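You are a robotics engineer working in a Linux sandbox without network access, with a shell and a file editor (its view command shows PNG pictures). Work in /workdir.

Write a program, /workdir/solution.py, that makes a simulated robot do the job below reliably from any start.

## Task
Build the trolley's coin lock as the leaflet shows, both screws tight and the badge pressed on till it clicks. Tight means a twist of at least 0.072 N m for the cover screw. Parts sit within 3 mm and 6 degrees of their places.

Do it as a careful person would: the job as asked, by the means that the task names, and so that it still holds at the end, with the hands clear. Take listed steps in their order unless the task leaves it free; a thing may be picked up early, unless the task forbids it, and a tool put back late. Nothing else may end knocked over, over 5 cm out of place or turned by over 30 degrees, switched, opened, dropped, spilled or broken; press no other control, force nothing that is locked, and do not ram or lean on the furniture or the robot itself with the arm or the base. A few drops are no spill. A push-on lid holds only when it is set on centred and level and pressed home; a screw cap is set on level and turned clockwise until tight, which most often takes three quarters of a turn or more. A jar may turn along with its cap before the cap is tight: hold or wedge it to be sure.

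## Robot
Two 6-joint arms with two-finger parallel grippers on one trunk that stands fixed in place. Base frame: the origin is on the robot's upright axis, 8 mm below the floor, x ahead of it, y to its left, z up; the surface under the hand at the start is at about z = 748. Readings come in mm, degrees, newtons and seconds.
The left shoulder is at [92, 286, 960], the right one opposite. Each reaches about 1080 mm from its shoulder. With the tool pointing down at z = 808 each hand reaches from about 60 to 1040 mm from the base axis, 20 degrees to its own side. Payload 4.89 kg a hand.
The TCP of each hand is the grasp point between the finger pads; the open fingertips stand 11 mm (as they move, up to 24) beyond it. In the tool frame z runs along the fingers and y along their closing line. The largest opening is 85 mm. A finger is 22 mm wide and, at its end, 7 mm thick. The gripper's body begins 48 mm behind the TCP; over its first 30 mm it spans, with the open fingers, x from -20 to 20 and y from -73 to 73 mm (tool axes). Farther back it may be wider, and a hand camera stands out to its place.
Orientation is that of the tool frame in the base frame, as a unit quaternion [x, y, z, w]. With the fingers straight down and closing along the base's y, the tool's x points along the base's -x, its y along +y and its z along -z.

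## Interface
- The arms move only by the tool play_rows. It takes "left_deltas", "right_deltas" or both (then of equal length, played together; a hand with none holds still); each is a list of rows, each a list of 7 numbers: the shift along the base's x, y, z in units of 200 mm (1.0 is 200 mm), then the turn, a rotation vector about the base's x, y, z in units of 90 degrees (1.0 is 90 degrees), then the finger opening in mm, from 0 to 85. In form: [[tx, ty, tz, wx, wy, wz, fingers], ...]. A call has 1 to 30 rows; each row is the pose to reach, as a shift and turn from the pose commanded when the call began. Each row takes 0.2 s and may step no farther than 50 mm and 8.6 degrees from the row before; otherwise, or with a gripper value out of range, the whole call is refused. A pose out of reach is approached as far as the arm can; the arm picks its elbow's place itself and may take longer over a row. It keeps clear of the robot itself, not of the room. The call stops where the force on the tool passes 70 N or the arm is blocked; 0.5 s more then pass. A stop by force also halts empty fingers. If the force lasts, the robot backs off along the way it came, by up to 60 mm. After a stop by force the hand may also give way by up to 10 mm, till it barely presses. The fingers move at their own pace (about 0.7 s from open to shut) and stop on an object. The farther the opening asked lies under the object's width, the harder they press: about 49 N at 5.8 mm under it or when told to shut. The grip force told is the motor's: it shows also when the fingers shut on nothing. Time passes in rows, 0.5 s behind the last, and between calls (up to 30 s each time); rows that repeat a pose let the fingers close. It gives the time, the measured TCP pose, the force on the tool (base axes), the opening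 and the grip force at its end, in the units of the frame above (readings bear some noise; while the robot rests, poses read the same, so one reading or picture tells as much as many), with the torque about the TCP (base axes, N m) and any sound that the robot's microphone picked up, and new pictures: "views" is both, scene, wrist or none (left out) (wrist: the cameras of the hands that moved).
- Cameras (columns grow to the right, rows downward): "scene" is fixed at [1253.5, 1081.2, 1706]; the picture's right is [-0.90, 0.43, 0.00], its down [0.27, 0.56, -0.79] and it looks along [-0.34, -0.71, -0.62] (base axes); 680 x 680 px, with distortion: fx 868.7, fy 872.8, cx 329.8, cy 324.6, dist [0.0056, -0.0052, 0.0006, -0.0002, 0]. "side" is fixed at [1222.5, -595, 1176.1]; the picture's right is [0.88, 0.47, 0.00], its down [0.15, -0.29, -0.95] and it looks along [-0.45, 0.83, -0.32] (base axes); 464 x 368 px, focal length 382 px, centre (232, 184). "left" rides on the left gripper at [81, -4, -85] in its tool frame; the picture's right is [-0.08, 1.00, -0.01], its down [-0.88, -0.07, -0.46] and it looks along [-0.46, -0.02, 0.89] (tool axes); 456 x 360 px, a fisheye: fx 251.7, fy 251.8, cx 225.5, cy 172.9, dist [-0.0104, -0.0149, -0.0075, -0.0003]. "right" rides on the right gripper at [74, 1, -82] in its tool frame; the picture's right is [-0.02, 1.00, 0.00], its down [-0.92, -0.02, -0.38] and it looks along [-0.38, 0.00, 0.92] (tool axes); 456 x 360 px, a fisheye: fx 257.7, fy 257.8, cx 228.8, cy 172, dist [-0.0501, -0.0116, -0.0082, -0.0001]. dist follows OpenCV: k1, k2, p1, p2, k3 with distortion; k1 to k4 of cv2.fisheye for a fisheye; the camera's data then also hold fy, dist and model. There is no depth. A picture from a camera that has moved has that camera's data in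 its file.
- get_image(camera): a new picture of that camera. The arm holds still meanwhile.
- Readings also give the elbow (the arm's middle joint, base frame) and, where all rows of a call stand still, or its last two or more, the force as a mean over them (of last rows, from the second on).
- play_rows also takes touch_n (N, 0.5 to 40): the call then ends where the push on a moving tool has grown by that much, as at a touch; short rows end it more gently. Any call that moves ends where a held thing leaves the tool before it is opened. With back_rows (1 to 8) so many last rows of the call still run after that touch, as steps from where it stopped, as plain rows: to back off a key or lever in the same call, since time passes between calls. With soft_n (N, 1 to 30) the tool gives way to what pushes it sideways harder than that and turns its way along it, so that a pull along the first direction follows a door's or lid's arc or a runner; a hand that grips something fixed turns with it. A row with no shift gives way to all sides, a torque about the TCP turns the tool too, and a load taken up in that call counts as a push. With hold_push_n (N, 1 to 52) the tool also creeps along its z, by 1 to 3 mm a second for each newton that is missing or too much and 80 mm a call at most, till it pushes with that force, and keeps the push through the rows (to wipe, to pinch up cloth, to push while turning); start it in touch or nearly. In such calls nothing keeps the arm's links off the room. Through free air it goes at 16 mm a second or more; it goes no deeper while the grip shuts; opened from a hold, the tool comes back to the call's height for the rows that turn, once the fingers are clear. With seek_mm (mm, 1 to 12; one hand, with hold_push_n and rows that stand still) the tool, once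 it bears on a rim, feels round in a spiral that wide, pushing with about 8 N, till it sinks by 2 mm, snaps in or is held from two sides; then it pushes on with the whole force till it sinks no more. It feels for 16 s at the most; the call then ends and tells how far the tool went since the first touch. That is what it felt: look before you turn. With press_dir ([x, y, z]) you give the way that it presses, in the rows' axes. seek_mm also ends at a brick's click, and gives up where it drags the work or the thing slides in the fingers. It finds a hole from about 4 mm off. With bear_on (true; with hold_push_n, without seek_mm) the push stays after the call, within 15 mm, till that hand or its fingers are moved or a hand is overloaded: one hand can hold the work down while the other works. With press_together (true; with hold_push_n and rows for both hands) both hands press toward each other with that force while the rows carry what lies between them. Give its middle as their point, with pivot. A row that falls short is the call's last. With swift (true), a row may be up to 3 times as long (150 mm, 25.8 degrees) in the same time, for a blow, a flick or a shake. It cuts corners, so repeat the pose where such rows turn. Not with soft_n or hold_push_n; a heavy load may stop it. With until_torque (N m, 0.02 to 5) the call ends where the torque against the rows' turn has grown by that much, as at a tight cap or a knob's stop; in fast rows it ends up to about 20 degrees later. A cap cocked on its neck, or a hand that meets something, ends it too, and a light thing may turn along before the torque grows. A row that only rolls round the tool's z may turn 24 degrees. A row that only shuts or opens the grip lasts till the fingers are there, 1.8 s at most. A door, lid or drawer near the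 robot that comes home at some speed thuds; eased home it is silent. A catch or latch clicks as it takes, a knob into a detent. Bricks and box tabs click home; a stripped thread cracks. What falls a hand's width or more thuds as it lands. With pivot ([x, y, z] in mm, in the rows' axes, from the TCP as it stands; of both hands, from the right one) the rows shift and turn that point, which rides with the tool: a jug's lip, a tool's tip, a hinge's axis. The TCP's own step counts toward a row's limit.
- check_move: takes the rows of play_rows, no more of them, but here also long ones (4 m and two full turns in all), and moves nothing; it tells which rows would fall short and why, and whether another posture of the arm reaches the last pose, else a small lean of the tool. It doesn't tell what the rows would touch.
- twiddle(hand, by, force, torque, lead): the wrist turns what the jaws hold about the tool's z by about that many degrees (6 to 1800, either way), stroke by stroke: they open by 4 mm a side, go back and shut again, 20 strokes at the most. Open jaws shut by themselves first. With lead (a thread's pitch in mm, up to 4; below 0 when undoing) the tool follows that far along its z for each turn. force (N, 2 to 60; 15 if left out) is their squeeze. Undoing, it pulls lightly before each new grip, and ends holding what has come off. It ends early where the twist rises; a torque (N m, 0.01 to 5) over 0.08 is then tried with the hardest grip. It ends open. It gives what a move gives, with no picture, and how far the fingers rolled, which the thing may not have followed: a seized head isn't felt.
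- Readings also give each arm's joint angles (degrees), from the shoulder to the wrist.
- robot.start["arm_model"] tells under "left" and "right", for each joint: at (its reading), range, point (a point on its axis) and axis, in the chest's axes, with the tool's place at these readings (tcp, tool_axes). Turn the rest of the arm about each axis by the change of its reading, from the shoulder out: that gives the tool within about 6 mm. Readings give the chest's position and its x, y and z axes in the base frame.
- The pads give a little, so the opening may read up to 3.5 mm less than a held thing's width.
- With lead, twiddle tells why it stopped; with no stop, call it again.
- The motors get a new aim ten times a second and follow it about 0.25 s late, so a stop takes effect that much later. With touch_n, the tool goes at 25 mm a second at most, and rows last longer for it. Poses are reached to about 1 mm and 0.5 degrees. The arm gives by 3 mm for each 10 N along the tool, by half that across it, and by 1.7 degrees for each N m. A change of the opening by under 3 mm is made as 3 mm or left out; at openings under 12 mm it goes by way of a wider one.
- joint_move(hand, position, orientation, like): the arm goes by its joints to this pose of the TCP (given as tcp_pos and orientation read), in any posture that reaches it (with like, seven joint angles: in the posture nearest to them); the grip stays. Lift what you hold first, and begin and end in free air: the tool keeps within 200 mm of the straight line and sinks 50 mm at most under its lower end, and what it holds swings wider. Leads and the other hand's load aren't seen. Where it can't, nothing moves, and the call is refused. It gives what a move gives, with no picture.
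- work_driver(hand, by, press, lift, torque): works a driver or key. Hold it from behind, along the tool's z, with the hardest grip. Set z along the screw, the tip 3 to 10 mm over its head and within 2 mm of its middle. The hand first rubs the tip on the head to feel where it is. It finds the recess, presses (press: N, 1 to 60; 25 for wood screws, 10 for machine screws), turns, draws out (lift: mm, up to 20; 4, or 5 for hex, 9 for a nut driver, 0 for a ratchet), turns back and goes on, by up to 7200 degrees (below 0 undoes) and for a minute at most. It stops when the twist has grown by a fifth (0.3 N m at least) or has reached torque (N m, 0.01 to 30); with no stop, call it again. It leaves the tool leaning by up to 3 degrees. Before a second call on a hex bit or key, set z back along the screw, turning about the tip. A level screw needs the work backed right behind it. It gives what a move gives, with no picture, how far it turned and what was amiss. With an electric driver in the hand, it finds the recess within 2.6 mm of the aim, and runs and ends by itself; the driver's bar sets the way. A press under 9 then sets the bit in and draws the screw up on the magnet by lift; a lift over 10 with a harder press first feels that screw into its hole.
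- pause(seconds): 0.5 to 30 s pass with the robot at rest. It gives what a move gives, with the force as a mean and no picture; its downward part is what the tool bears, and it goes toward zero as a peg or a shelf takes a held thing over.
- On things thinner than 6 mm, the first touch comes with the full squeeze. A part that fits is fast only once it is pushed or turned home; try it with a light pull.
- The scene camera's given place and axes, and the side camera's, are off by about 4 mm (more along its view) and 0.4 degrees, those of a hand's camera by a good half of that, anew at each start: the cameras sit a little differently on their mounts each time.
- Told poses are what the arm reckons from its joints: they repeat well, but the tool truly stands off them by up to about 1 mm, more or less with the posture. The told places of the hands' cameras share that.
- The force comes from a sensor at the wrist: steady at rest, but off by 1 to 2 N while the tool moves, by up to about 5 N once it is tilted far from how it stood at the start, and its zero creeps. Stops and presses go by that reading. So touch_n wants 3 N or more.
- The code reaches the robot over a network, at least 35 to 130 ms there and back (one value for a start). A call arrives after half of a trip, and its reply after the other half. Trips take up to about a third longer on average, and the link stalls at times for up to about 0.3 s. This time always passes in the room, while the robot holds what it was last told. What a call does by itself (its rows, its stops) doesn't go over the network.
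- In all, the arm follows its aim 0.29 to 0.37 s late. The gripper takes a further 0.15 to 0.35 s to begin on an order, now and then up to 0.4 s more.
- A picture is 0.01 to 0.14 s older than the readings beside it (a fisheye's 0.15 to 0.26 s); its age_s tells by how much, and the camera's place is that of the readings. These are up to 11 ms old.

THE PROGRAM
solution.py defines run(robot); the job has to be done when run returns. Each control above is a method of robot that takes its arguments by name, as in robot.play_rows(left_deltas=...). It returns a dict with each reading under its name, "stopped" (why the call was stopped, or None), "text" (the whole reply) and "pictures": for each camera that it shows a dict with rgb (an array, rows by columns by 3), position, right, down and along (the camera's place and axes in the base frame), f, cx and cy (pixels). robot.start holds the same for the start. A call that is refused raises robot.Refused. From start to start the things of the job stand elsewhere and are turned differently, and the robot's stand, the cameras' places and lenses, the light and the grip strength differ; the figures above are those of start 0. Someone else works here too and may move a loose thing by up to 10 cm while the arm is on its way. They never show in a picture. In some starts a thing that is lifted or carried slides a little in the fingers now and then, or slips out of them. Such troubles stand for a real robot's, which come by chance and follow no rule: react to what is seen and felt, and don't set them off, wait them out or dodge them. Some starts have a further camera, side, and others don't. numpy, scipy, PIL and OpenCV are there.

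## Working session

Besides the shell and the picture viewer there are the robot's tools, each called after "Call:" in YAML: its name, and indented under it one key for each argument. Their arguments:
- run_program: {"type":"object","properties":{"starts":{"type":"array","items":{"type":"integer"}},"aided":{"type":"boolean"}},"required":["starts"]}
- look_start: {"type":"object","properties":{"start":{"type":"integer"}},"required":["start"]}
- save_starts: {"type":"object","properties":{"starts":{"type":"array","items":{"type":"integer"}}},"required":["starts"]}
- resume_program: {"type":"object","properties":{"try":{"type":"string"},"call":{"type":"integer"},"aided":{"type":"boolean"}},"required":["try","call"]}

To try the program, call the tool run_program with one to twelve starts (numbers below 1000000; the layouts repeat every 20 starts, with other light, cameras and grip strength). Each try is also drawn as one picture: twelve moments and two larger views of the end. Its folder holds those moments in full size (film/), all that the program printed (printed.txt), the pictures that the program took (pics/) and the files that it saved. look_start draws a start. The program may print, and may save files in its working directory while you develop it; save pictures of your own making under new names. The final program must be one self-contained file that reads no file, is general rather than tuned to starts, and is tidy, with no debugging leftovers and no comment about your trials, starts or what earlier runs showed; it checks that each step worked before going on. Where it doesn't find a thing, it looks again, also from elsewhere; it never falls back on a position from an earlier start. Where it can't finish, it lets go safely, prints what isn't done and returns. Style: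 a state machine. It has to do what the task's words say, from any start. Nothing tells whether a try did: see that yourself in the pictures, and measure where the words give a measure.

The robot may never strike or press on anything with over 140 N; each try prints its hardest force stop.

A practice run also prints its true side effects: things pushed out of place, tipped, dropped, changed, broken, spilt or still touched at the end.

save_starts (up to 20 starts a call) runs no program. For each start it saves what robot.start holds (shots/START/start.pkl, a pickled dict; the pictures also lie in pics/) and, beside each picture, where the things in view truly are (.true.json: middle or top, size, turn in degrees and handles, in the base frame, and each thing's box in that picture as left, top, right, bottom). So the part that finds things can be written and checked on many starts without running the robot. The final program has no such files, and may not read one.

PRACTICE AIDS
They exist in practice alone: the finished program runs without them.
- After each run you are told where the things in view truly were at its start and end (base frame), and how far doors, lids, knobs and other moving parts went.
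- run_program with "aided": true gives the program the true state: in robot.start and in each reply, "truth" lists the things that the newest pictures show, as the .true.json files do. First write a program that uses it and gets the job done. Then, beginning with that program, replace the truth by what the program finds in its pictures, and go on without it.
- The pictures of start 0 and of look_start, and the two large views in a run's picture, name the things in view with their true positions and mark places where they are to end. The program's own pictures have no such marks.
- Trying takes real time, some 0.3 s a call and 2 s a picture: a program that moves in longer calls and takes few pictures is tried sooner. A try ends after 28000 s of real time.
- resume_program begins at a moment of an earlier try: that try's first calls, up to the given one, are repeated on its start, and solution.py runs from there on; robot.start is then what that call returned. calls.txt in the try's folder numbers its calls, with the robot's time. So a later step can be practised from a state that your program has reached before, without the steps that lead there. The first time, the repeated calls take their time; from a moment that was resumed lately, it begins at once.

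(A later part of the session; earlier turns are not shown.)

```bash
cd /workdir && cat src/a_*.py src/b_*.py src/c_*.py src/d_*.py
```

```text
# ---------------------------------------------------------------------------
# Poses: 4 x 4 matrices, in mm and degrees
# ---------------------------------------------------------------------------


def shift(x=0.0, y=0.0, z=0.0):
    pose = np.eye(4)
    pose[:3, 3] = x, y, z
    return pose


def turn(x=0.0, y=0.0, z=0.0):
    """The pose that turns by the rotation vector (x, y, z)."""
    pose = np.eye(4)
    pose[:3, :3] = cv2.Rodrigues(np.radians([float(x), float(y), float(z)]))[0]
    return pose


def level(x, y, z, yaw):
    return shift(x, y, z) @ turn(z=yaw)


def inverse(pose):
    result = np.eye(4)
    result[:3, :3] = pose[:3, :3].T
    result[:3, 3] = -pose[:3, 3] @ pose[:3, :3]
    return result


def carry(pose, points):
    """Points given in the pose's frame, in the frame that the pose is given in."""
    return np.asarray(points, float) @ pose[:3, :3].T + pose[:3, 3]


def rotation_of(pose):
    return Rotation.from_matrix(pose[:3, :3]).as_rotvec(degrees=True)


def yaw_of(pose):
    return math.degrees(math.atan2(pose[1, 0] - pose[0, 1], pose[0, 0] + pose[1, 1]))


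def tilt_of(pose):
    return math.degrees(math.acos(min(1.0, max(-1.0, pose[2, 2]))))


def wrap(angle, period=360.0):
    return (angle + period / 2) % period - period / 2


def norm(vectors):
    return np.linalg.norm(vectors, axis=-1)


def unit(vectors):
    vectors = np.asarray(vectors, float)
    return vectors / np.maximum(norm(vectors), 1e-12)[..., None]


DOWN = turn(y=180)


def tool_poses(stances):
    """The tool poses for rows of x, y, z, yaw and lean: pointing down, turned, then leant by a level rotation vector."""
    stances = np.asarray(stances, float).reshape(-1, 6)
    nothing = np.zeros(len(stances))
    leans, yaws = np.c_[stances[:, 4:], nothing], np.c_[nothing, nothing, stances[:, 3]]
    poses = np.tile(np.eye(4), (len(stances), 1, 1))
    poses[:, :3, :3] = (Rotation.from_rotvec(leans, degrees=True) * Rotation.from_rotvec(yaws, degrees=True)).as_matrix()
    poses[:, :3, 3] = stances[:, :3]
    return poses @ DOWN


def lean_of(tool):
    """The level rotation vector that leans a tool away from pointing down."""
    axis = tool[:3, 2]
    return unit([axis[1], -axis[0]]) * math.degrees(math.atan2(math.hypot(*axis[:2]), -axis[2]))
# ---------------------------------------------------------------------------
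# Shapes: upright prisms that are added or cut away, and their edges
# ---------------------------------------------------------------------------


def box(x0, x1, y0, y1):
    x0, x1, y0, y1 = min(x0, x1), max(x0, x1), min(y0, y1), max(y0, y1)
    return np.array([[x0, y0], [x1, y0], [x1, y1], [x0, y1]], float)


def oblong(x, y, length, width):
    return box(x - length / 2, x + length / 2, y - width / 2, y + width / 2)


def disc(x, y, diameter, corners=24):
    angles = np.arange(corners) * 2 * np.pi / corners
    return np.stack([np.cos(angles), np.sin(angles)], 1) * diameter / 2 + [x, y]


def solid(outline, low, high):
    return np.asarray(outline, float), low, high, True


def hollow(outline, low, high):
    return np.asarray(outline, float), low, high, False


def outline_edges(outline, z):
    ring = np.c_[outline, np.full(len(outline), z)]
    return np.stack([ring, np.roll(ring, -1, 0)], 1)


def side_normals(outline):
    sides = np.roll(outline, -1, 0) - outline
    return unit(np.c_[sides[:, 1], -sides[:, 0], np.zeros(len(sides))])


def wireframe(prisms, marks):
    """All edges as pairs of ends, with the normals of the two faces that meet there."""
    ends, faces = [], []
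    for outline, low, high, _ in prisms:
        sides = side_normals(outline)
        up = np.tile([0.0, 0.0, 1.0], (len(outline), 1))
        bottom, top = outline_edges(outline, low), outline_edges(outline, high)
        ends += [bottom, top, np.stack([bottom[:, 0], top[:, 0]], 1)]
        faces += [np.stack(pair, 1) for pair in ((sides, -up), (sides, up), (np.roll(sides, 1, 0), sides))]
    for outline, z in marks:
        ends.append(outline_edges(np.asarray(outline, float), z))
        faces.append(np.tile([0.0, 0.0, 1.0], (len(outline), 2, 1)))
    return np.concatenate(ends), np.concatenate(faces)


class Shape:
    """A rigid thing made of convex upright prisms; marks are outlines printed on a top face."""

    def __init__(self, prisms, marks=(), spacing=1.5, cell=0.25):
        self.prisms, self.cell = prisms, cell
        self.corners = np.concatenate([outline_edges(o, z)[:, 0] for o, *zs, adds in prisms if adds for z in zs])
        self.low, self.high = self.corners.min(0), self.corners.max(0)
        self.middle, self.radius = (self.low + self.high) / 2, norm(self.high - self.low) / 2
        self._map_heights()
        self._sample_edges(*wireframe(prisms, marks), spacing)

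    @staticmethod
    def _within(outline, points):
        normals = side_normals(outline)[:, :2]
        return (points[..., :2] @ normals.T <= (outline * normals).sum(1)).all(-1)

    def _map_heights(self):
        spans = [np.arange(self.low[i] - self.cell / 2, self.high[i] + self.cell, self.cell) for i in (0, 1)]
        grid = np.stack(np.meshgrid(*spans, indexing="ij"), -1)
        self.floor, self.roof = np.full(grid.shape[:2], 1e6), np.full(grid.shape[:2], -1e6)
        for outline, low, high, adds in self.prisms:
            here = self._within(outline, grid)
            if adds:
                self.floor[here] = np.minimum(self.floor[here], low)
                self.roof[here] = np.maximum(self.roof[here], high)
            else:
                from_above, from_below = here & (self.roof <= high), here & (self.floor >= low)
                self.roof[from_above] = np.minimum(self.roof[from_above], low)
                self.floor[from_below] = np.maximum(self.floor[from_below], high)

    def _holds_exactly(self, points):
        inside = np.zeros(points.shape[:-1], bool)
        for outline, low, high, adds in self.prisms:
            inside[self._within(outline, points) & (points[..., 2] > low) & (points[..., 2] < high)] = adds
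        return inside

    def _sample_edges(self, ends, faces, spacing):
        """Keeps the stretches of the wireframe that are true creases, limbs of round faces, or print."""
        counts = np.maximum(1, np.round(norm(ends[:, 1] - ends[:, 0]) / spacing)).astype(int)
        edge = np.repeat(np.arange(len(ends)), counts)
        part = np.concatenate([(np.arange(n) + 0.5) / n for n in counts])[:, None]
        points = ends[edge, 0] * (1 - part) + ends[edge, 1] * part
        first, second = faces[edge, 0], faces[edge, 1]
        bend = (first * second).sum(1)
        printed, smooth = bend > 0.9999, (bend > 0.8) & (bend <= 0.9999)
        probes = np.stack([unit(a * first + b * second) for a in (1, -1) for b in (1, -1)], 1)
        filled = self._holds_exactly(points[:, None] + 0.05 * probes)
        keep = printed | np.where(smooth, filled[:, 0] != filled[:, 3], filled.sum(1) % 2 == 1)
        outward = np.where(printed[:, None], first, unit((probes * ~filled[..., None]).sum(1)))
        self.edge, self.part, self.points = edge[keep], part[keep], points[keep]
        self.tangents = unit(ends[:, 1] - ends[:, 0])[self.edge]
        self.faces, self.smooth, self.printed, self.outward = faces[self.edge], smooth[keep], printed[keep], outward[keep]

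    def holds(self, points):
        """Which points, given in the shape's own frame, lie in its material."""
        cells = np.floor((points[..., :2] - self.low[:2]) / self.cell).astype(int) + 1
        i, j = (np.clip(cells[..., k], 0, self.roof.shape[k] - 1) for k in (0, 1))
        return (points[..., 2] > self.floor[i, j]) & (points[..., 2] < self.roof[i, j])

    def hides(self, points, eye):
        """Which points the shape hides from an eye; all in the shape's own frame."""
        rays = unit(eye - points) + 1e-9
        near, far = (self.low - points) / rays, (self.high - points) / rays
        enter = np.maximum(np.minimum(near, far).max(1), 0)
        leave = np.minimum(np.maximum(near, far).min(1), norm(eye - points))
        hidden = leave > enter
        steps = enter[hidden, None] + (leave - enter)[hidden, None] * np.linspace(0.02, 0.99, 32) ** 1.5
        hidden[hidden] = self.holds(points[hidden, None] + steps[..., None] * rays[hidden, None]).any(1)
        return hidden

    def seen_from(self, eye):
        """The indices of the edge points that show from an eye in the shape's own frame."""
        facing = np.einsum("nki,ni->nk", self.faces, eye - self.points)
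        shown = np.flatnonzero(~self.smooth | (facing[:, 0] * facing[:, 1] < 0))
        return shown[~self.hides(self.points[shown] + 1.2 * self.cell * self.outward[shown], eye)]
# ---------------------------------------------------------------------------
# An arm's kinematics and the room that it takes up
# ---------------------------------------------------------------------------


class Linkage:
    """Closed-form kinematics of one arm with its elbow up, from the robot's own arm model."""

    JOINTS = [0, 1, 3, 4, 5, 6]

    def __init__(self, model, chest):
        points, axes = np.array(model["point"]), np.array(model["axis"])
        across = axes[1]
        self.base = points[0] + chest
        self.offsets = (points[[1, 3, 6]] - points[0]) @ across
        flat = points - np.outer(points @ across, across)
        self.upper, self.fore = norm(flat[3] - flat[1]), norm(flat[4] - flat[3])
        out = (points[6] - points[5]) @ axes[5]
        self.wrist = abs(out)
        self.hand = norm(np.array(model["tcp"]) - points[5] - out * axes[5])
        self.signs = np.sign([axes[0, 2], axes[6] @ np.array(model["tool_axes"])[2]])
        self.limits = np.array(model["range"])[self.JOINTS]

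    def solve(self, tools):
        """For N tool poses: the reach to spare (mm), the joint angles, and balls that cover the links."""
        tools = np.asarray(tools).reshape(-1, 4, 4)
        along = tools[:, :3, 2]
        hub = tools[:, :3, 3] - self.hand * along - self.base
        radius = np.maximum(norm(hub[:, :2]), abs(self.offsets[2]) + 1)
        heading = np.arctan2(hub[:, 1], hub[:, 0]) - np.arcsin(self.offsets[2] / radius)
        out = np.stack([np.cos(heading), np.sin(heading), 0 * heading], 1)
        across = np.stack([-np.sin(heading), np.cos(heading), 0 * heading], 1)
        link = unit(np.cross(along, across))
        wrist = hub - self.wrist * link
        far, high = (wrist * out).sum(1), wrist[:, 2]
        span = np.hypot(far, high)
        bend = np.arccos(np.clip((span**2 - self.upper**2 - self.fore**2) / (2 * self.upper * self.fore), -1, 1))
        lift = np.arctan2(far, high) - np.arctan2(self.fore * np.sin(bend), self.upper + self.fore * np.cos(bend))
        pitch = np.arctan2(link[:, 2], (link * out).sum(1))
        swing = np.arccos(np.clip((along * across).sum(1) * np.sign(self.offsets[2]), -1, 1))
        roll = np.arctan2((link * tools[:, :3, 1]).sum(1), -(link * tools[:, :3, 0]).sum(1))
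        joints = np.degrees(
            np.stack([heading * self.signs[0], lift, bend, lift + bend + pitch, swing, roll * self.signs[1]], 1))
        to_limit = np.minimum(joints - self.limits[:, 0], self.limits[:, 1] - joints).min(1)
        spare = np.minimum(self.upper + self.fore - span, 4 * to_limit)

        elbow = self.upper * (out * np.sin(lift)[:, None] + np.outer(np.cos(lift), [0, 0, 1]))
        first, second, third = (offset * across for offset in self.offsets)
        side = np.sign(self.offsets[2]) * across
        tip = elbow + (wrist - third - elbow) * (1 + 48 / self.fore)
        bars = [(first + 24 * side + 0.5 * elbow, first + 24 * side + elbow, 6, 64),
                (first - 24 * side + 0.5 * elbow, first - 24 * side + elbow, 6, 64),
                (elbow + 0.5 * first, elbow + second, 3, 58), (elbow + second, tip + second, 18, 40),
                (wrist - third + second - 20 * side, wrist, 7, 42), (wrist - 12 * link, hub + 12 * link, 6, 42),
                (hub - 20 * along, hub + 120 * along, 6, 42)]
        centres = np.concatenate([np.linspace(a, b, n, axis=1) for a, b, n, _ in bars], 1) + self.base
        radii = np.concatenate([[r] * n for _, _, n, r in bars])
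        return spare, joints, centres, radii

    def stance(self, tool):
        """A tool pose as a row for tool_poses, with the yaw counted the way that the wrist turns to it."""
        lean, joints = lean_of(tool), self.solve(tool)[1][0]
        rough = joints[0] * self.signs[0] - joints[5] * self.signs[1]
        return np.r_[tool[:3, 3], rough + wrap(yaw_of(turn(*-lean) @ tool @ DOWN) - rough), lean]
# ---------------------------------------------------------------------------
# Pictures, and fitting a shape's edges to them
# ---------------------------------------------------------------------------


class View:
    """One picture with its camera. blinds are the crates that may stand before the lens."""

    def __init__(self, picture, correction=np.eye(4), blinds=()):
        self.rgb = np.asarray(picture["rgb"], np.uint8)
        self.told = shift(*picture["position"])
        left, _, right = np.linalg.svd(np.array([picture[axis] for axis in ("right", "down", "along")], float).T)
        self.told[:3, :3] = left @ right
        self.pose = self.told @ correction
        self.focal = np.array([picture["f"], picture.get("fy", picture["f"])], float)
        self.centre = np.array([picture["cx"], picture["cy"]], float)
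        self.fisheye = picture.get("model") == "fisheye"
        self.dist = np.r_[picture.get("dist", []), np.zeros(5)][:5]
        self.blinds = list(blinds)
        self._slopes = None

    @property
    def eye(self):
        return self.pose[:3, 3]

    def project(self, points, pose=None):
        local = carry(inverse(self.pose if pose is None else pose), points)
        k = self.dist
        if self.fisheye:
            radius = np.maximum(np.hypot(local[..., 0], local[..., 1]), 1e-9)
            angle = np.minimum(np.arctan2(radius, local[..., 2]), 1.3)
            square = angle * angle
            bent = angle * (1 + square * (k[0] + square * (k[1] + square * (k[2] + square * k[3]))))
            return local[..., :2] * (bent / radius)[..., None] * self.focal + self.centre
        depth = np.maximum(local[..., 2], 1e-6)
        x, y = np.clip(local[..., 0] / depth, -1.2, 1.2), np.clip(local[..., 1] / depth, -1.2, 1.2)
        square = x * x + y * y
        gain = 1 + square * (k[0] + square * (k[1] + square * k[4]))
        bent = [x * gain + 2 * k[2] * x * y + k[3] * (square + 2 * x * x),
                y * gain + 2 * k[3] * x * y + k[2] * (square + 2 * y * y)]
        return np.stack(bent, -1) * self.focal + self.centre

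    def covers(self, pixels, margin=3):
        """Which pixels lie in the picture and, for a fisheye, in its lit circle."""
        size = np.array(self.rgb.shape[1::-1])
        inside = ((pixels > margin) & (pixels < size - 1 - margin)).all(-1)
        return inside & (norm(pixels - self.centre) < 0.51 * size[0] - margin) if self.fisheye else inside

    def sees(self, points, blinds=()):
        """Which points lie in the picture with nothing known in front of them."""
        seen = self.covers(self.project(points))
        for into, half in [*self.blinds, *blinds]:
            eye = carry(into, self.eye)
            rays = carry(into, points[seen]) - eye + 1e-9
            near, far = (-half - eye) / rays, (half - eye) / rays
            enter, leave = np.minimum(near, far).max(-1), np.maximum(near, far).min(-1)
            seen[seen] = np.maximum(enter, 0) >= np.minimum(leave, 1)
        return seen

    def colours(self, points):
        return sample(self.rgb, self.project(points)).astype(np.float32)

    def slopes(self):
        """The picture's derivatives along its rows and columns, for each colour."""
        if self._slopes is None:
            smooth = cv2.GaussianBlur(self.rgb.astype(np.float32), (0, 0), 0.5)
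            self._slopes = [cv2.Scharr(smooth, -1, *order) / 32 for order in ((1, 0), (0, 1))]
        return self._slopes


def sample(image, pixels, way=cv2.INTER_LINEAR):
    flat = np.asarray(pixels, np.float32).reshape(-1, 2)
    rows = np.concatenate([flat, np.zeros((512 - len(flat) % 512, 2), np.float32)]).reshape(-1, 512, 2)
    values = cv2.remap(image, rows, None, way, borderMode=cv2.BORDER_REPLICATE)
    return values.reshape(-1, *image.shape[2:])[:len(flat)].reshape(*np.shape(pixels)[:-1], *image.shape[2:])


class EdgeMatch:
    """Where a picture shows an edge next to each visible edge point of a shape."""

    def __init__(self, view, shape, pose, reach, blinds=()):
        index = shape.seen_from(carry(inverse(pose), view.eye))
        self.index = index[view.sees(carry(pose, shape.points[index]), blinds)]
        self.view, self.points = view, shape.points[self.index]
        pixels = view.project(carry(pose, self.points))
        along = view.project(carry(pose, self.points + 0.1 * shape.tangents[self.index])) - pixels
        scale = view.focal[0] / norm(carry(pose, shape.middle) - view.eye)
        length = np.minimum(norm(along) / (0.1 * scale), 1.0)
        along = unit(along)
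        self.normals = np.stack([-along[:, 1], along[:, 0]], 1)

        steps = np.arange(-reach - 0.5, reach + 0.6, 0.5)
        line = pixels[:, None] + steps[:, None] * self.normals[:, None]
        patch = line[None] + np.array([-1.0, 0.0, 1.0])[:, None, None, None] * along[:, None]
        dx, dy = (sample(slope, patch, cv2.INTER_CUBIC).mean(0) for slope in view.slopes())
        across = norm(dx * self.normals[:, None, :1] + dy * self.normals[:, None, 1:])
        lengthwise = norm(dx * along[:, None, :1] + dy * along[:, None, 1:])
        inner = across[:, 1:-1]
        peaks = (inner >= across[:, :-2]) & (inner > across[:, 2:]) & (inner > 1.5 * lengthwise[:, 1:-1])
        appeal = peaks * inner / (inner + 12) * np.exp(-0.5 * (steps[1:-1] / (0.8 * reach)) ** 2)
        rows, best = np.arange(len(pixels)), appeal.argmax(1)
        before, top, after = (across[rows, best + k] for k in range(3))
        offset = steps[best + 1] + 0.25 * (before - after) / np.minimum(before - 2 * top + after, -1e-6)
        self.found = pixels + np.clip(offset, -reach - 1, reach + 1)[:, None] * self.normals
        self.strength = peaks[rows, best] * top**4 / (top**4 + 4.0**4)
        self.share = length * np.where(self._crowded(pixels, along), 0.25, 1.0)

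    def _crowded(self, pixels, along):
        """Points whose edge blurs into a neighbouring parallel one."""
        crowded = np.zeros(len(pixels), bool)
        a, b = cKDTree(pixels).query_pairs(3.2, output_type="ndarray").T
        apart = np.abs(((pixels[a] - pixels[b]) * self.normals[a]).sum(1))
        close = (np.abs((along[a] * along[b]).sum(1)) > 0.98) & (apart > 0.5) & (apart < 2.6)
        crowded[a[close]] = crowded[b[close]] = True
        return crowded

    def errors(self, pose, camera=None):
        return ((self.view.project(carry(pose, self.points), camera) - self.found) * self.normals).sum(1)


def settle(errors_at, values, spread, weights, scale):
    """Robust least squares on pixel errors, with the values held near zero by their spread."""
    errors = errors_at(values)
    slopes = np.stack([(errors_at(values + step) - errors) / 0.01 for step in 0.01 * np.eye(len(values))], 1)
    stiffness, change = 1 / np.square(spread), np.zeros(len(values))
    for _ in range(5):
        trust = weights / (1 + ((errors + slopes @ change) / scale) ** 2) ** 2
        change = -np.linalg.solve((slopes.T * trust) @ slopes + np.diag(stiffness),
                                  slopes.T @ (trust * errors) + stiffness * values)
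    return values + change


def nudged(pose, values, centre=(0, 0, 0)):
    """The pose shifted along, and turned about, the base's axes through a point of its own."""
    about = shift(*carry(pose, centre))
    return shift(*values[:3]) @ about @ turn(*values[3:6]) @ inverse(about) @ pose


def support_of(matches, errors):
    """The share of the expected edges that the pictures show where they should be."""
    share = np.concatenate([match.share for match in matches])
    strength = np.concatenate([match.strength for match in matches])
    return float((share * strength * np.exp(-0.5 * (errors / 0.8) ** 2)).sum() / (share.sum() + 2))


def fit(shape, guess, views, spread, reaches=(4, 3, 2, 1.5), blinds=()):
    """Moves a guessed pose onto the edges in the views. Returns the pose and its support (0 to 1)."""
    values = np.zeros(6)

    def errors_at(trial):
        pose = nudged(guess, trial, shape.middle)
        return np.concatenate([match.errors(pose) for match in matches])

    for reach in reaches:
        matches = [EdgeMatch(view, shape, nudged(guess, values, shape.middle), reach, blinds) for view in views]
        weights = np.concatenate([match.share * match.strength for match in matches])
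        values = settle(errors_at, values, np.asarray(spread, float), weights, 0.7 * reach)
    return nudged(guess, values, shape.middle), support_of(matches, errors_at(values))
```

```bash
cd /workdir && cat src/e_*.py src/f_*.py src/g_*.py
```

```text
# ---------------------------------------------------------------------------
# The things of the job. A part's frame is the one it has in the lock:
# x toward the drawer, z up, with the origin on its underside.
# ---------------------------------------------------------------------------

SIDES = (1, -1)
FLOOR_HEIGHT = 60.0
POCKET_DEPTH = 5.0


def rounded_square(half, radius):
    angles = np.radians([90 * k + a for k in range(4) for a in np.linspace(1, 89, 5)])
    ring = np.stack([np.cos(angles), np.sin(angles)], 1)
    return np.sign(ring) * (half - radius) + radius * ring


HOUSING = Shape(
    [solid(oblong(0, 0, 124.8, 66.8), -12.8, 0)]
    + [solid(box(x0, x1, side * y, side * 33.4), 0, 3.5)
       for side in SIDES for x0, x1, y in ((-62.4, 62.4, 29.4), (-62.4, -58.4, 7), (58.4, 62.4, 17))]
    + [solid(disc(-2, side * 12.5, 4), 0, 14) for side in SIDES]
    + [hollow(oblong(17, side * 20, 5.1, 5.1), -9, 0) for side in SIDES]
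    + [hollow(oblong(*pocket), -POCKET_DEPTH, 0) for pocket in (
        (-44, 0, 12.8, 16.8), (-12, 0, 36.8, 10.8), (33, 0, 36.8, 18.8), (-24, 21.2, 8.6, 8.6), (-24, -21.2, 8.6, 8.6))])
ANCHOR = Shape([solid(oblong(0, 0, 12, 16), 0, 15), solid(box(-19.7, -5, -3.75, 3.75), 6.5, 10),
                solid(disc(-24, 0, 12.7), 7.4, 9.4), hollow(disc(-24, 0, 8), 7.4, 9.4)], spacing=1)
SLIDE = Shape([solid(oblong(0, 0, 36, 10), 0, 15)], [(oblong(x, 0, 2, 7.7), 15) for x in (-8, 8)], spacing=1)
BUFFER = Shape([solid(disc(0, 0, 8), 0, 16)], spacing=1)
PAWL = Shape([solid(disc(0, 0, 12), 0, 10.4), solid([[0, -3.7], [0, 3.7], [-27, 3], [-30, 0], [-27, -3]], 0, 10.4),
              hollow(disc(0, 0, 4.6), 0, 10.4)], spacing=1)
PLATE = Shape([solid(box(-30, -5.7, -15.4, 15.4), 0, 1.4), solid(oblong(0, 0, 11.4, 35.4), 0, 1.4),
               solid(box(-26, -2, -1, 1), 1.4, 9.5)] + [hollow(disc(0, side * 12.5, 5.6), 0, 1.4) for side in SIDES],
              spacing=1)
DRAWER = Shape([solid(oblong(0, 0, 36, 18), 0, 5), solid(box(-20.6, 40, -13.9, 13.9), 5, 14.6),
                hollow(disc(25, 0, 24.5, 36), 12.5, 14.6)])
COVER = Shape([solid(oblong(0, 0, 116, 58), 0, 24), solid(oblong(-26, 0, 31.2, 41.3), 24, 27),
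               hollow(oblong(-26, 0, 24.7, 34.6), 24, 27), hollow(box(50, 58, -15.7, 15.7), 0, 10.4)]
              + [hollow(disc(17, side * 20, 5.9), 0, 24) for side in SIDES])
SCREW = Shape([solid(disc(0, 0, 4.5), 0, 30), solid(disc(0, 0, 9), 30, 33)], spacing=1)
ARROW = np.array([[-8, -1.4], [0.4, -1.4], [0.4, -4.7], [8.6, 0], [0.4, 4.7], [0.4, 1.4], [-8, 1.4]]) + [0, 8.3]
BADGE = Shape([solid(oblong(0, 0, 24, 34), 0, 11)], [(disc(0, -5.8, 15.4), 11), (disc(0, -5.8, 11.5), 11), (ARROW, 11)],
              spacing=1)
# ---------------------------------------------------------------------------
# The gripper's bulk, the obstacles, and routes between them
# ---------------------------------------------------------------------------

PAD_HALF_WIDTH = 11.0
WIDEST = 85.0
LINK_MARGIN = 10.0
REACH_MARGIN = 4.0


def fingertip(opening):
    """How far the fingertips stand beyond the TCP."""
    return math.sqrt(57.5**2 - (opening / 2 - 5.5) ** 2) - 33


def gripper_balls(opening, camera):
    """Rows of x, y, z and radius, in the tool's frame, that cover the gripper and its camera."""
    gap, tip = opening / 2, fingertip(opening)
    finger = [(x, gap + y, tip - 1, 1) for x in np.linspace(-10, 10, 6) for y in (1, 6.5)]
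    finger += [(x, gap + 3.7, tip - back, 4.5) for x in (-7, 7) for back in (6, 12, 19, 27, 35)]
    finger += [(x, gap + 9, tip - back, 4.5) for x in (-4, 4) for back in (9, 17, 26, 35)]
    finger += [(x, y, z, 11) for x in (-6, 6) for y, z in np.linspace((gap + 19, tip - 49), (58 + gap / 10, -84), 5)]
    finger += [(x, gap + 8, tip - 46, 9) for x in (-11, 11)] + [(0, 24, -70, 26), (0, 30, -95, 28)]
    body = [(0, 0, -70, 26), (-43, 0, -95, 23), (-43, 0, -110, 23), (50, 0, -108, 20), (*(camera + [5, 0, -13]), 25)]
    return np.array(finger + [(x, -y, z, radius) for x, y, z, radius in finger] + body)


def crate(pose, low, high):
    """An obstacle: a box given by two corners in a pose's frame."""
    low, high = np.asarray(low, float), np.asarray(high, float)
    return inverse(pose @ shift(*(low + high) / 2)), np.abs(high - low) / 2


def gaps_to(crates, centres, radii, enough=40.0):
    """For each of N sets of balls, the smallest gap to any of the boxes."""
    gaps = np.full(len(centres), enough)
    middles = centres.mean(1)
    spans = (norm(centres - middles[:, None]) + radii).max(1)
    for into, half in crates:
        near = norm(np.maximum(np.abs(carry(into, middles)) - half, 0)) < spans + enough
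        outside = np.abs(carry(into, centres[near])) - half
        distance = norm(np.maximum(outside, 0)) + np.minimum(outside.max(-1), 0)
        gaps[near] = np.minimum(gaps[near], (distance - radii).min(1))
    return gaps


def clearances(linkage, tools, balls, crates):
    """For each tool pose, the gap that the arm and the balls on its tool leave; below zero it is unfit."""
    tools = np.asarray(tools).reshape(-1, 4, 4)
    spare, _, centres, radii = linkage.solve(tools)
    gaps = np.where(spare < REACH_MARGIN, spare - REACH_MARGIN - 100, 100.0)
    fit_so_far = gaps > 0
    gaps[fit_so_far] = gaps_to(crates, centres[fit_so_far], radii + LINK_MARGIN)
    fit_so_far = gaps > -30
    riders = np.einsum("nij,bj->nbi", tools[fit_so_far, :3, :3], balls[:, :3]) + tools[fit_so_far, None, :3, 3]
    gaps[fit_so_far] = np.minimum(gaps[fit_so_far], gaps_to(crates, riders, balls[:, 3]))
    return gaps


STANCE_WEIGHTS = np.array([1, 1, 1, 1.7, 4, 4])


def find_route(linkage, start, goal, balls, crates):
    """Stances that lead from one tool pose to another clear of the crates, or None."""
    ends = np.array([linkage.stance(start), linkage.stance(goal)])
    end_gaps = clearances(linkage, [start, goal], balls, crates)
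    nodes = [*ends]
    for end in ends:
        inward = unit(linkage.base[:2] - end[:2])
        for rise, back, yaw, lean in itertools.product((0, 30, 70, 130, 200, 300), (-50, 0, 35, 100, 220), ends[:, 3], (1, 0)):
            nodes.append(np.r_[end[:2] + back * inward, min(end[2] + rise, max(end[2], 1180)), yaw, lean * end[4:]])
    nodes = np.r_[ends, np.unique(np.round(nodes[2:]), axis=0)]
    node_gaps = np.r_[np.inf, np.inf, clearances(linkage, tool_poses(nodes[2:]), balls, crates)]
    lengths = norm((nodes[:, None] - nodes) * STANCE_WEIGHTS)

    def passable(a, b, margin):
        stances = np.linspace(nodes[a], nodes[b], 2 + int(lengths[a, b] / 10))
        to_ends = norm((stances[:, None] - ends) * STANCE_WEIGHTS)
        needed = np.minimum(margin, (end_gaps - 1.5 + 0.15 * np.maximum(to_ends - 30, 0)).min(1))
        return all((clearances(linkage, tool_poses(stances[pick]), balls, crates) >= needed[pick]).all()
                   for pick in (slice(1, None, 4), slice(None)))

    for margin in (15, 6, 0):
        free = node_gaps >= margin
        costs = (lengths + 60) * np.outer(free, free)
        for _ in range(400):
            before = dijkstra(costs, indices=1, return_predecessors=True)[1]
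            if before[0] < 0:
                break
            route = [0]
            while route[-1] != 1:
                route.append(before[route[-1]])
            shut = next((leg for leg in zip(route, route[1:]) if not passable(*leg, margin)), None)
            if shut is None:
                return nodes[route]
            costs[shut] = costs[shut[::-1]] = 0
    return None
# ---------------------------------------------------------------------------
# Driving one arm
# ---------------------------------------------------------------------------

ROWS_PER_CALL = 30
ROW_STEP = 42.0
ROW_TURN = 8.0


class Trouble(Exception):
    """A step didn't work out."""


def gripper_crates(opening):
    """Boxes, as corners in the tool's frame, of what the hand's camera sees of its own gripper."""
    gap, tip = opening / 2, fingertip(opening)
    finger = [((-11.7, gap - 0.3, tip - 39), (11.7, gap + 8.5, tip + 0.8)),
              ((-9, gap, tip - 39), (9, gap + 15, tip - 3)),
              ((-21, gap - 3, -75), (21, gap + 33, tip - 36)), ((-21, 0, -110), (21, 76, -46))]
    return [(np.multiply(low, (1, side, 1)), np.multiply(high, (1, side, 1))) for low, high in finger for side in SIDES]


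class Arm:
    """One arm with its gripper and camera. readings is shared by both arms and holds the newest reply."""

    def __init__(self, robot, hand, readings):
        self.robot, self.hand, self.readings = robot, hand, readings
        self.linkage = Linkage(readings["arm_model"][hand], np.array(readings["chest position"], float))
        self.aim, self.opening = self.tool, WIDEST
        self.mount = inverse(self.tool) @ View(self.picture()).told
        self.correction = np.eye(4)

    def reading(self, name):
        return np.array(self.readings[f"{self.hand}_{name}"], float)

    @property
    def tool(self):
        pose = shift(*self.reading("tcp_pos"))
        pose[:3, :3] = Rotation.from_quat(self.reading("orientation")).as_matrix()
        return pose

    @property
    def width(self):
        return float(np.clip(self.reading("grip_width"), 0, WIDEST))

    def balls(self, opening=None):
        return gripper_balls(self.width if opening is None else opening, self.mount[:3, 3])

    def call(self, control, **arguments):
        self.readings.update(getattr(self.robot, control)(**arguments))

    def play(self, poses, **options):
        """Plays tool poses as rows. Returns why the arm fell short of the last one, or None."""
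        if norm(self.aim[:3, 3] - self.tool[:3, 3]) > 6:
            self.aim = self.tool
        for first in range(0, len(poses), ROWS_PER_CALL):
            chunk, back = poses[first:first + ROWS_PER_CALL], inverse(self.aim)
            rows = [np.r_[(pose[:3, 3] - self.aim[:3, 3]) / 200, rotation_of(pose @ back) / 90, self.opening].tolist()
                    for pose in chunk]
            self.call("play_rows", **{f"{self.hand}_deltas": rows}, **options)
            self.aim = chunk[-1]
            short = self.readings["stopped"] or ("out of reach" if "out of reach" in self.readings["text"] else None)
            if short or "hold_push_n" in options:
                self.aim = self.tool
                return short
        return None

    def rest(self, rows=2, **options):
        return self.play([self.aim] * rows, **options)

    def grip(self, opening):
        self.opening = float(np.clip(opening, 0, WIDEST))
        self.rest(3)

    def follow(self, stances, step=ROW_STEP):
        """Goes through the stances in straight legs, coming to rest at each."""
        poses = []
        for start, end in zip(stances, stances[1:]):
            way = end - start
            count = 1 + int(1.5 * max(norm(way[:3]) / step, (abs(way[3]) + norm(way[4:])) / ROW_TURN))
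            parts = np.r_[np.arange(1, count + 1) / count, 1]
            poses += list(tool_poses(start + np.outer(parts**2 * (3 - 2 * parts), way)))
        short = self.play(poses + poses[-1:])
        if short:
            raise Trouble(f"the {self.hand} arm was stopped ({short})")

    def move(self, pose, step=ROW_STEP):
        self.follow([self.linkage.stance(self.aim), self.linkage.stance(pose)], step)

    def feel(self, pose, force=4.0, step=1.5):
        """Creeps straight toward a pose. Tells whether the tool met something on the way."""
        way = pose[:3, 3] - self.aim[:3, 3]
        count = 1 + int(norm(way) / step)
        return bool(self.play([shift(*way * (k / count - 1)) @ pose for k in range(1, count + 1)], touch_n=force))

    def picture(self):
        return self.robot.get_image(camera=self.hand)["pictures"][self.hand]

    def look(self):
        view = View(self.picture(), self.correction, [crate(self.tool, *ends) for ends in gripper_crates(self.width)])
        view.tool, view.width = self.tool, self.width
        return view
```

```bash
cd /workdir && cat src/h_*.py src/i_*.py dev/lib.py dev/world.py
```

```text
# ---------------------------------------------------------------------------
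# The kinds of part, how the fingers may hold them, and the leaflet's steps
# ---------------------------------------------------------------------------


@dataclass(frozen=True)
class Hold:
    """A patch of a part for the pads. They close along y at yaw 0 and reach down to the height tips."""

    point: tuple
    yaw: float
    width: float
    tips: float
    cost: float = 0.0

    def grasp(self, flip, lean):
        """The tool's pose in the part's frame, leant about the closing line."""
        depth, angle = self.point[2] - self.tips, math.radians(abs(lean))
        inset = min(PAD_HALF_WIDTH, 0.4 * depth / max(math.sin(angle), 1e-6))
        behind = (depth - inset * math.sin(angle)) / math.cos(angle)
        on_pad = shift(math.copysign(PAD_HALF_WIDTH - inset, -lean), 0, fingertip(self.width) - behind)
        return level(*self.point, self.yaw + flip) @ turn(y=lean) @ DOWN @ inverse(on_pad)


@dataclass(eq=False)
class Kind:
    """holds serve to seat the part, other_holds only to shift it; it looks the same turned by any of its turns."""

    name: str
    shape: Shape
    holds: list
    other_holds: list = field(default_factory=list)
    turns: tuple = (0,)


ANY_WAY = tuple(range(0, 180, 15))
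CHAIN_ANCHOR = Kind("chain anchor", ANCHOR, [Hold((0, 0, 11.5), 0, 16, 6.5)],
                    [Hold((0, 0, 9), 0, 16, 2.5), Hold((-12, 0, 8.4), 90, 36, 2.5, 15)])
LOCKING_SLIDE = Kind("locking slide", SLIDE, [Hold((-7, 0, 11.5), 0, 10, 6.5)],
                     [Hold((x, 0, 9), 0, 10, 2.5) for x in (-10, 0, 10)] + [Hold((0, 0, 9), 90, 36, 2.5)], (0, 180))
PAWL_BUFFER = Kind("pawl buffer", BUFFER, [Hold((x, 0, 13.5), 0, 8, 10, abs(x)) for x in (0,)], [], ANY_WAY)
LOCK_PAWL = Kind("pawl", PAWL, [Hold((-12, side * 7, 8), 90, 36, 5) for side in SIDES],
                 [Hold((-12, 0, 6.5), 90, 36, 2.5), Hold((0, 0, 6.5), 0, 12, 2.5), Hold((-18, 0, 6.5), 0, 7, 2.5)])
GUIDE_PLATE = Kind("guide plate", PLATE, [Hold((-15, 0, 7), 0, 2, 3.4)])
COIN_DRAWER = Kind("coin drawer", DRAWER, [Hold((5, 0, 11.5), 0, 28, 6.5)],
                   [Hold((x, 0, 10), 0, 28, 2.5) for x in (-8, 10, 28)] + [Hold((9.7, 0, 10), 90, 61, 2.5)])
LOCK_COVER = Kind("lock cover", COVER, [Hold((x, 0, 17), 0, 58, 6, abs(x) / 3) for x in (0, -15, 15, -30, 30, 42)],
                  [Hold((x, 0, 15), 0, 58, 3, abs(x) / 3) for x in (-42, 42)])
COVER_SCREW = Kind("cover screw", SCREW, [Hold((0, 0, 31.5), 0, 8.7, 26.5)], [], ANY_WAY)
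COIN_BADGE = Kind("coin badge", BADGE, [Hold((0, 0, 8.5), 0, 34, 5), Hold((0, 0, 8.5), 90, 24, 5)],
                  [Hold((0, 0, 7), 0, 34, 2.5), Hold((0, 0, 7), 90, 24, 2.5)])

STEPS = [(CHAIN_ANCHOR, shift(-44, 0, -POCKET_DEPTH)), (LOCKING_SLIDE, shift(-12, 0, -POCKET_DEPTH)),
         *[(PAWL_BUFFER, shift(-24, side * 21.2, -POCKET_DEPTH)) for side in SIDES],
         *[(LOCK_PAWL, shift(-2, side * 12.5, 0)) for side in SIDES],
         (GUIDE_PLATE, shift(-2, 0, 10.4)), (COIN_DRAWER, shift(33, 0, -POCKET_DEPTH)), (LOCK_COVER, shift()),
         *[(COVER_SCREW, shift(17, side * 20, -0.5)) for side in SIDES], (COIN_BADGE, shift(-26, 0, 24))]
# ---------------------------------------------------------------------------
# Choosing an arm and a grasp
# ---------------------------------------------------------------------------

HOVER = 42.0
PICK_PLAY = 12.0
RELEASE_PLAY = 5.0
LEAST_OPENING = 13.0


@dataclass(eq=False)
class Way:
    """A way to take a part from start to goal. grasp is the tool's pose in the part's frame."""

    cost: float
    arm: Arm
    hold: Hold
    grasp: np.ndarray
    opening: float
    start: np.ndarray = None
    goal: np.ndarray = None


def strains(arm, tools, opening, crates):
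    """How awkward it is to work at each tool pose and to hover over it; infinite where it can't be done."""
    tools = np.asarray(tools).reshape(-1, 4, 4)
    balls = arm.balls(max(opening, LEAST_OPENING))
    costs = 0.7 * np.maximum(0, 20 - arm.linkage.solve(tools)[0])
    for rise in (0, HOVER, HOVER / 3):
        open_yet = np.flatnonzero(costs < np.inf)
        costs[open_yet[clearances(arm.linkage, shift(z=rise) @ tools[open_yet], balls, crates) < 0.4]] = np.inf
    open_yet = costs < np.inf
    costs[open_yet] += np.maximum(0, 12 - clearances(arm.linkage, tools[open_yet], balls[balls[:, 3] > 5], crates))
    return costs


def best_first(ways):
    return sorted((way for way in ways if way.cost < np.inf), key=lambda way: way.cost)


def seatings(arms, kind, seat, crates):
    """The ways to hold a part on its seat."""
    ways, choices = [], list(itertools.product((0, 180), range(-15, 16, 3)))
    for arm, hold, angle in itertools.product(arms, kind.holds, kind.turns):
        goal, grasps = seat @ turn(z=angle), [hold.grasp(*choice) for choice in choices]
        costs = hold.cost + np.abs(choices)[:, 1] + strains(arm, goal @ grasps, hold.width + RELEASE_PLAY, crates)
        ways += [Way(cost, arm, hold, grasp, hold.width + PICK_PLAY, goal=goal) for cost, grasp in zip(costs, grasps)]
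    return best_first(ways)


def pickings(ways, starts, crates):
    """Those of the ways that can take the part up, for each pose in starts."""
    found, groups = [], {}
    for way in ways:
        groups.setdefault((way.arm, way.opening), {}).setdefault(way.grasp.tobytes(), way)
    for (arm, opening), group in groups.items():
        pairs = list(itertools.product(group.values(), starts))
        costs = strains(arm, [start @ way.grasp for way, start in pairs], opening, crates)
        found += [replace(way, cost=way.cost + cost, start=start) for (way, start), cost in zip(pairs, costs)]
    return best_first(found)


def liftings(arms, kind, pose, crates):
    """All ways to take a part off the table, also leant far, or askew so that the closing fingers turn it."""
    found = []
    for hold, skew in itertools.product(kind.holds + kind.other_holds, range(-30, 31, 6)):
        slant = math.radians(abs(skew))
        opening = hold.width / math.cos(slant) + 2.5 * PAD_HALF_WIDTH * math.tan(slant) + PICK_PLAY
        cost = hold.cost + 2 * hold.tips + 1.5 * abs(skew)
        ways = [Way(cost + abs(lean), arm, hold, hold.grasp(flip, lean), opening)
                for arm in arms for flip in (0, 180) for lean in range(-54, 55, 6) if opening <= WIDEST]
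        found += pickings(ways, [nudged(pose, (0, 0, 0, 0, 0, skew), hold.point)], crates)
    return best_first(found)


def find_shifting(arms, kind, pose, ways_to_seat, crates, is_free):
    """A way to move a part to a spot of the table from which it is easier to seat, or None."""
    favourites = {}
    for way in ways_to_seat:
        favourites.setdefault((way.arm, way.hold.yaw, round(yaw_of(way.grasp @ DOWN)) % 360), []).append(way)
    favourites = [way for ways in favourites.values() for way in ways[:3]]
    moves = [(*spot, 0, 0, 0, angle) for far in (35, 65, 100, 140, 190, 250) for spot in disc(0, 0, 2 * far, 16)
             for angle in (0, 20, -20, 45, -45, 90, -90)]
    found = []
    for lifting in liftings(arms, kind, pose, crates)[:8]:
        goals = [(nudged(lifting.start, move, kind.shape.middle), 0.06 * norm(move)) for move in moves]
        goals = [(goal, cost) for goal, cost in goals if is_free(goal)]
        costs = strains(lifting.arm, [goal @ lifting.grasp for goal, _ in goals], lifting.opening, crates)
        ways = best_first(replace(lifting, cost=lifting.cost + cost + strain, goal=goal)
                          for (goal, cost), strain in zip(goals, costs))
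        onward = {id(way.start): way.cost for way in reversed(pickings(favourites, [way.goal for way in ways], crates))}
        for way in ways:
            way.cost += onward.get(id(way.goal), 60 + 0.3 * norm(way.goal[:3, 3] - ways_to_seat[0].goal[:3, 3]))
        found += ways
        if onward:
            break
    return min(found, key=lambda way: way.cost, default=None)
import itertools, math, time, re, glob, numpy as np, cv2
from scipy.spatial.transform import Rotation
from scipy import ndimage
from scipy.spatial import cKDTree
from scipy.sparse.csgraph import dijkstra
from dataclasses import dataclass, field, replace
for _f in sorted(glob.glob('/workdir/src/[a-y]_*.py')):
    exec(compile(open(_f).read(),_f,'exec'))
from ba import *
def things(s):
    th=truth(s); z=min(t['foot_top_z'][0] for t in th if t['name']=='pawl'); o=(s+20)%40; t2=truth(o); z2=min(t['foot_top_z'][0] for t in t2 if t['name']=='pawl')
    out=[]
    for t in th+[{**t,'centre':[*t['centre'][:2],t['centre'][2]+z-z2]} for t in t2]:
        if not any(t['name']==u['name'] and np.hypot(*(np.array(t['centre'])-u['centre'])[:2])<25 for u in out): out.append(t)
    return out,z
SH={'chain anchor':ANCHOR,'locking slide':SLIDE,'pawl':PAWL,'guide plate':PLATE,'coin drawer':DRAWER,'lock cover':COVER,'coin badge':BADGE,'pawl buffer':BUFFER,'cover screw':SCREW}
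def world(s):
    th,z=things(s); W=dict(z=z,parts=[],cartons=[])
    sc=sorted([t for t in th if t['name'] in('cover screw','pawl buffer')],key=lambda t:t['centre'][1]); d=np.array(sc[-1]['centre'])-sc[0]['centre']; yaw=np.degrees(np.arctan2(d[1],d[0]))-90
    W['strip']=level(*sc[0]['centre'][:2],z,yaw); W['housing']=W['strip']@shift(-110,-110,60)
    for t in th:
        n=t['name']; c=t['centre']
        if n in SH:
            sh=SH[n]; W['parts'].append((n,sh,level(*c[:2],z+(3 if sh in(SCREW,BUFFER) else 0),t['yaw']-90)@shift(-sh.middle[0],-sh.middle[1])))
        if n=='electric cross screwdriver': W['driver']=level(*c[:2],z,yaw)
        if n=='leaflet':
            w=max(t['size'][:2]); W['leaflet']=(level(*c[:2],z,wrap(t['yaw']-90,180))@shift(0.22*w),w); W['lt']=t
        if n=='stock carton': W['cartons'].append((level(*c[:2],z,t['yaw']),t['size']))
    return W
def crates_of(W):
    z=W['z']; C={'table':[crate(shift(z=z),(250,-1200,-100),(1500,1200,0))]}
    L,w=W['leaflet']; C['leaflet']=[crate(L@turn(y=-30),(-8,-w/2,0),(2,w/2,.73*w)),crate(L,(-.45*w,-w/2,0),(4,w/2,4))]
    D=W['driver']; C['block']=[crate(D,(-35,-53,0),(35,137,70)),crate(D,(-17,68,0),(17,102,196))]; C['driver']=[crate(D,(-22,-22,70),(22,22,226))]
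    H=W['housing']; C['rig']=[crate(H,(-62.4,-33.4,-60),(62.4,33.4,0)),crate(H,(-20,-114,-60),(20,114,-11)),crate(H,(-42,-114,-60),(42,114,-54))]
    C['strip']=[crate(W['strip'],(-15,-20,0),(15,63,17)),crate(W['strip'],(-15,63,0),(15,155,8))]
    C['cartons']=[crate(T,(-a/2,-b/2,0),(a/2,b/2,h)) for T,(a,b,h) in W['cartons']]
    for i,(n,sh,T) in enumerate(W['parts']): C[i]=[crate(T,sh.low,sh.high)]
    return C
def flat(C,without=()): return [c for k,v in C.items() if k not in without for c in v]
def links(s):
    st=start(s); return {h:Linkage(st['arm_model'][h],np.array(st['chest position'])) for h in('left','right')}
def rundir(s): return sorted(glob.glob(f'/workdir/runs/01[2-4]_start{40+s%20}'))
def fullworld(s):
    global things
    d=rundir(s)
    if not d: return world(s%20)
    th=[t for L in pickle.load(open(d[-1]+'/world.pkl','rb'))['truth'].values() for t in L]; z=min(t['foot_top_z'][0] for t in th if t['name']=='pawl')
    old=things; things=lambda s:(th,z); W=world(0); things=old; return W
class FakeArm:
    def __init__(s,h,k): s.hand,s.linkage=h,k; s.mount=shift(80,0,-85)
    def balls(s,o): return gripper_balls(o,s.mount[:3,3])
def prism_crates(sh,T,above=-1e9): return [crate(T,[*o.min(0),lo],[*o.max(0),hi]) for o,lo,hi,add in sh.prisms if add and hi>above]
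def dataset():
    for d in sorted(glob.glob('/workdir/runs/01[2-4]_start*/world.pkl'),key=lambda d:d.split('start')[1]):
        s=int(d.split('start')[1].split('/')[0]); yield s
def load(s): return pickle.load(open(rundir(s)[-1]+'/log.pkl','rb')),fullworld(s)
def toolof(l,h=None):
    r=l['read']; h=h or l['cam']; T=shift(*r[h+'_tcp_pos']); T[:3,:3]=Rotation.from_quat(r[h+'_orientation']).as_matrix(); return T
def viewof(l,corr=np.eye(4),blind=True):
    if l['cam'] not in('left','right'): return View(l['pic'])
    T=toolof(l); w=min(85,max(0,l['read'][l['cam']+'_grip_width'])); v=View(l['pic'],corr,[crate(T,*e) for e in gripper_crates(w)] if blind else []); v.tool=T; v.width=w; v.key=l['cam']; return v
```

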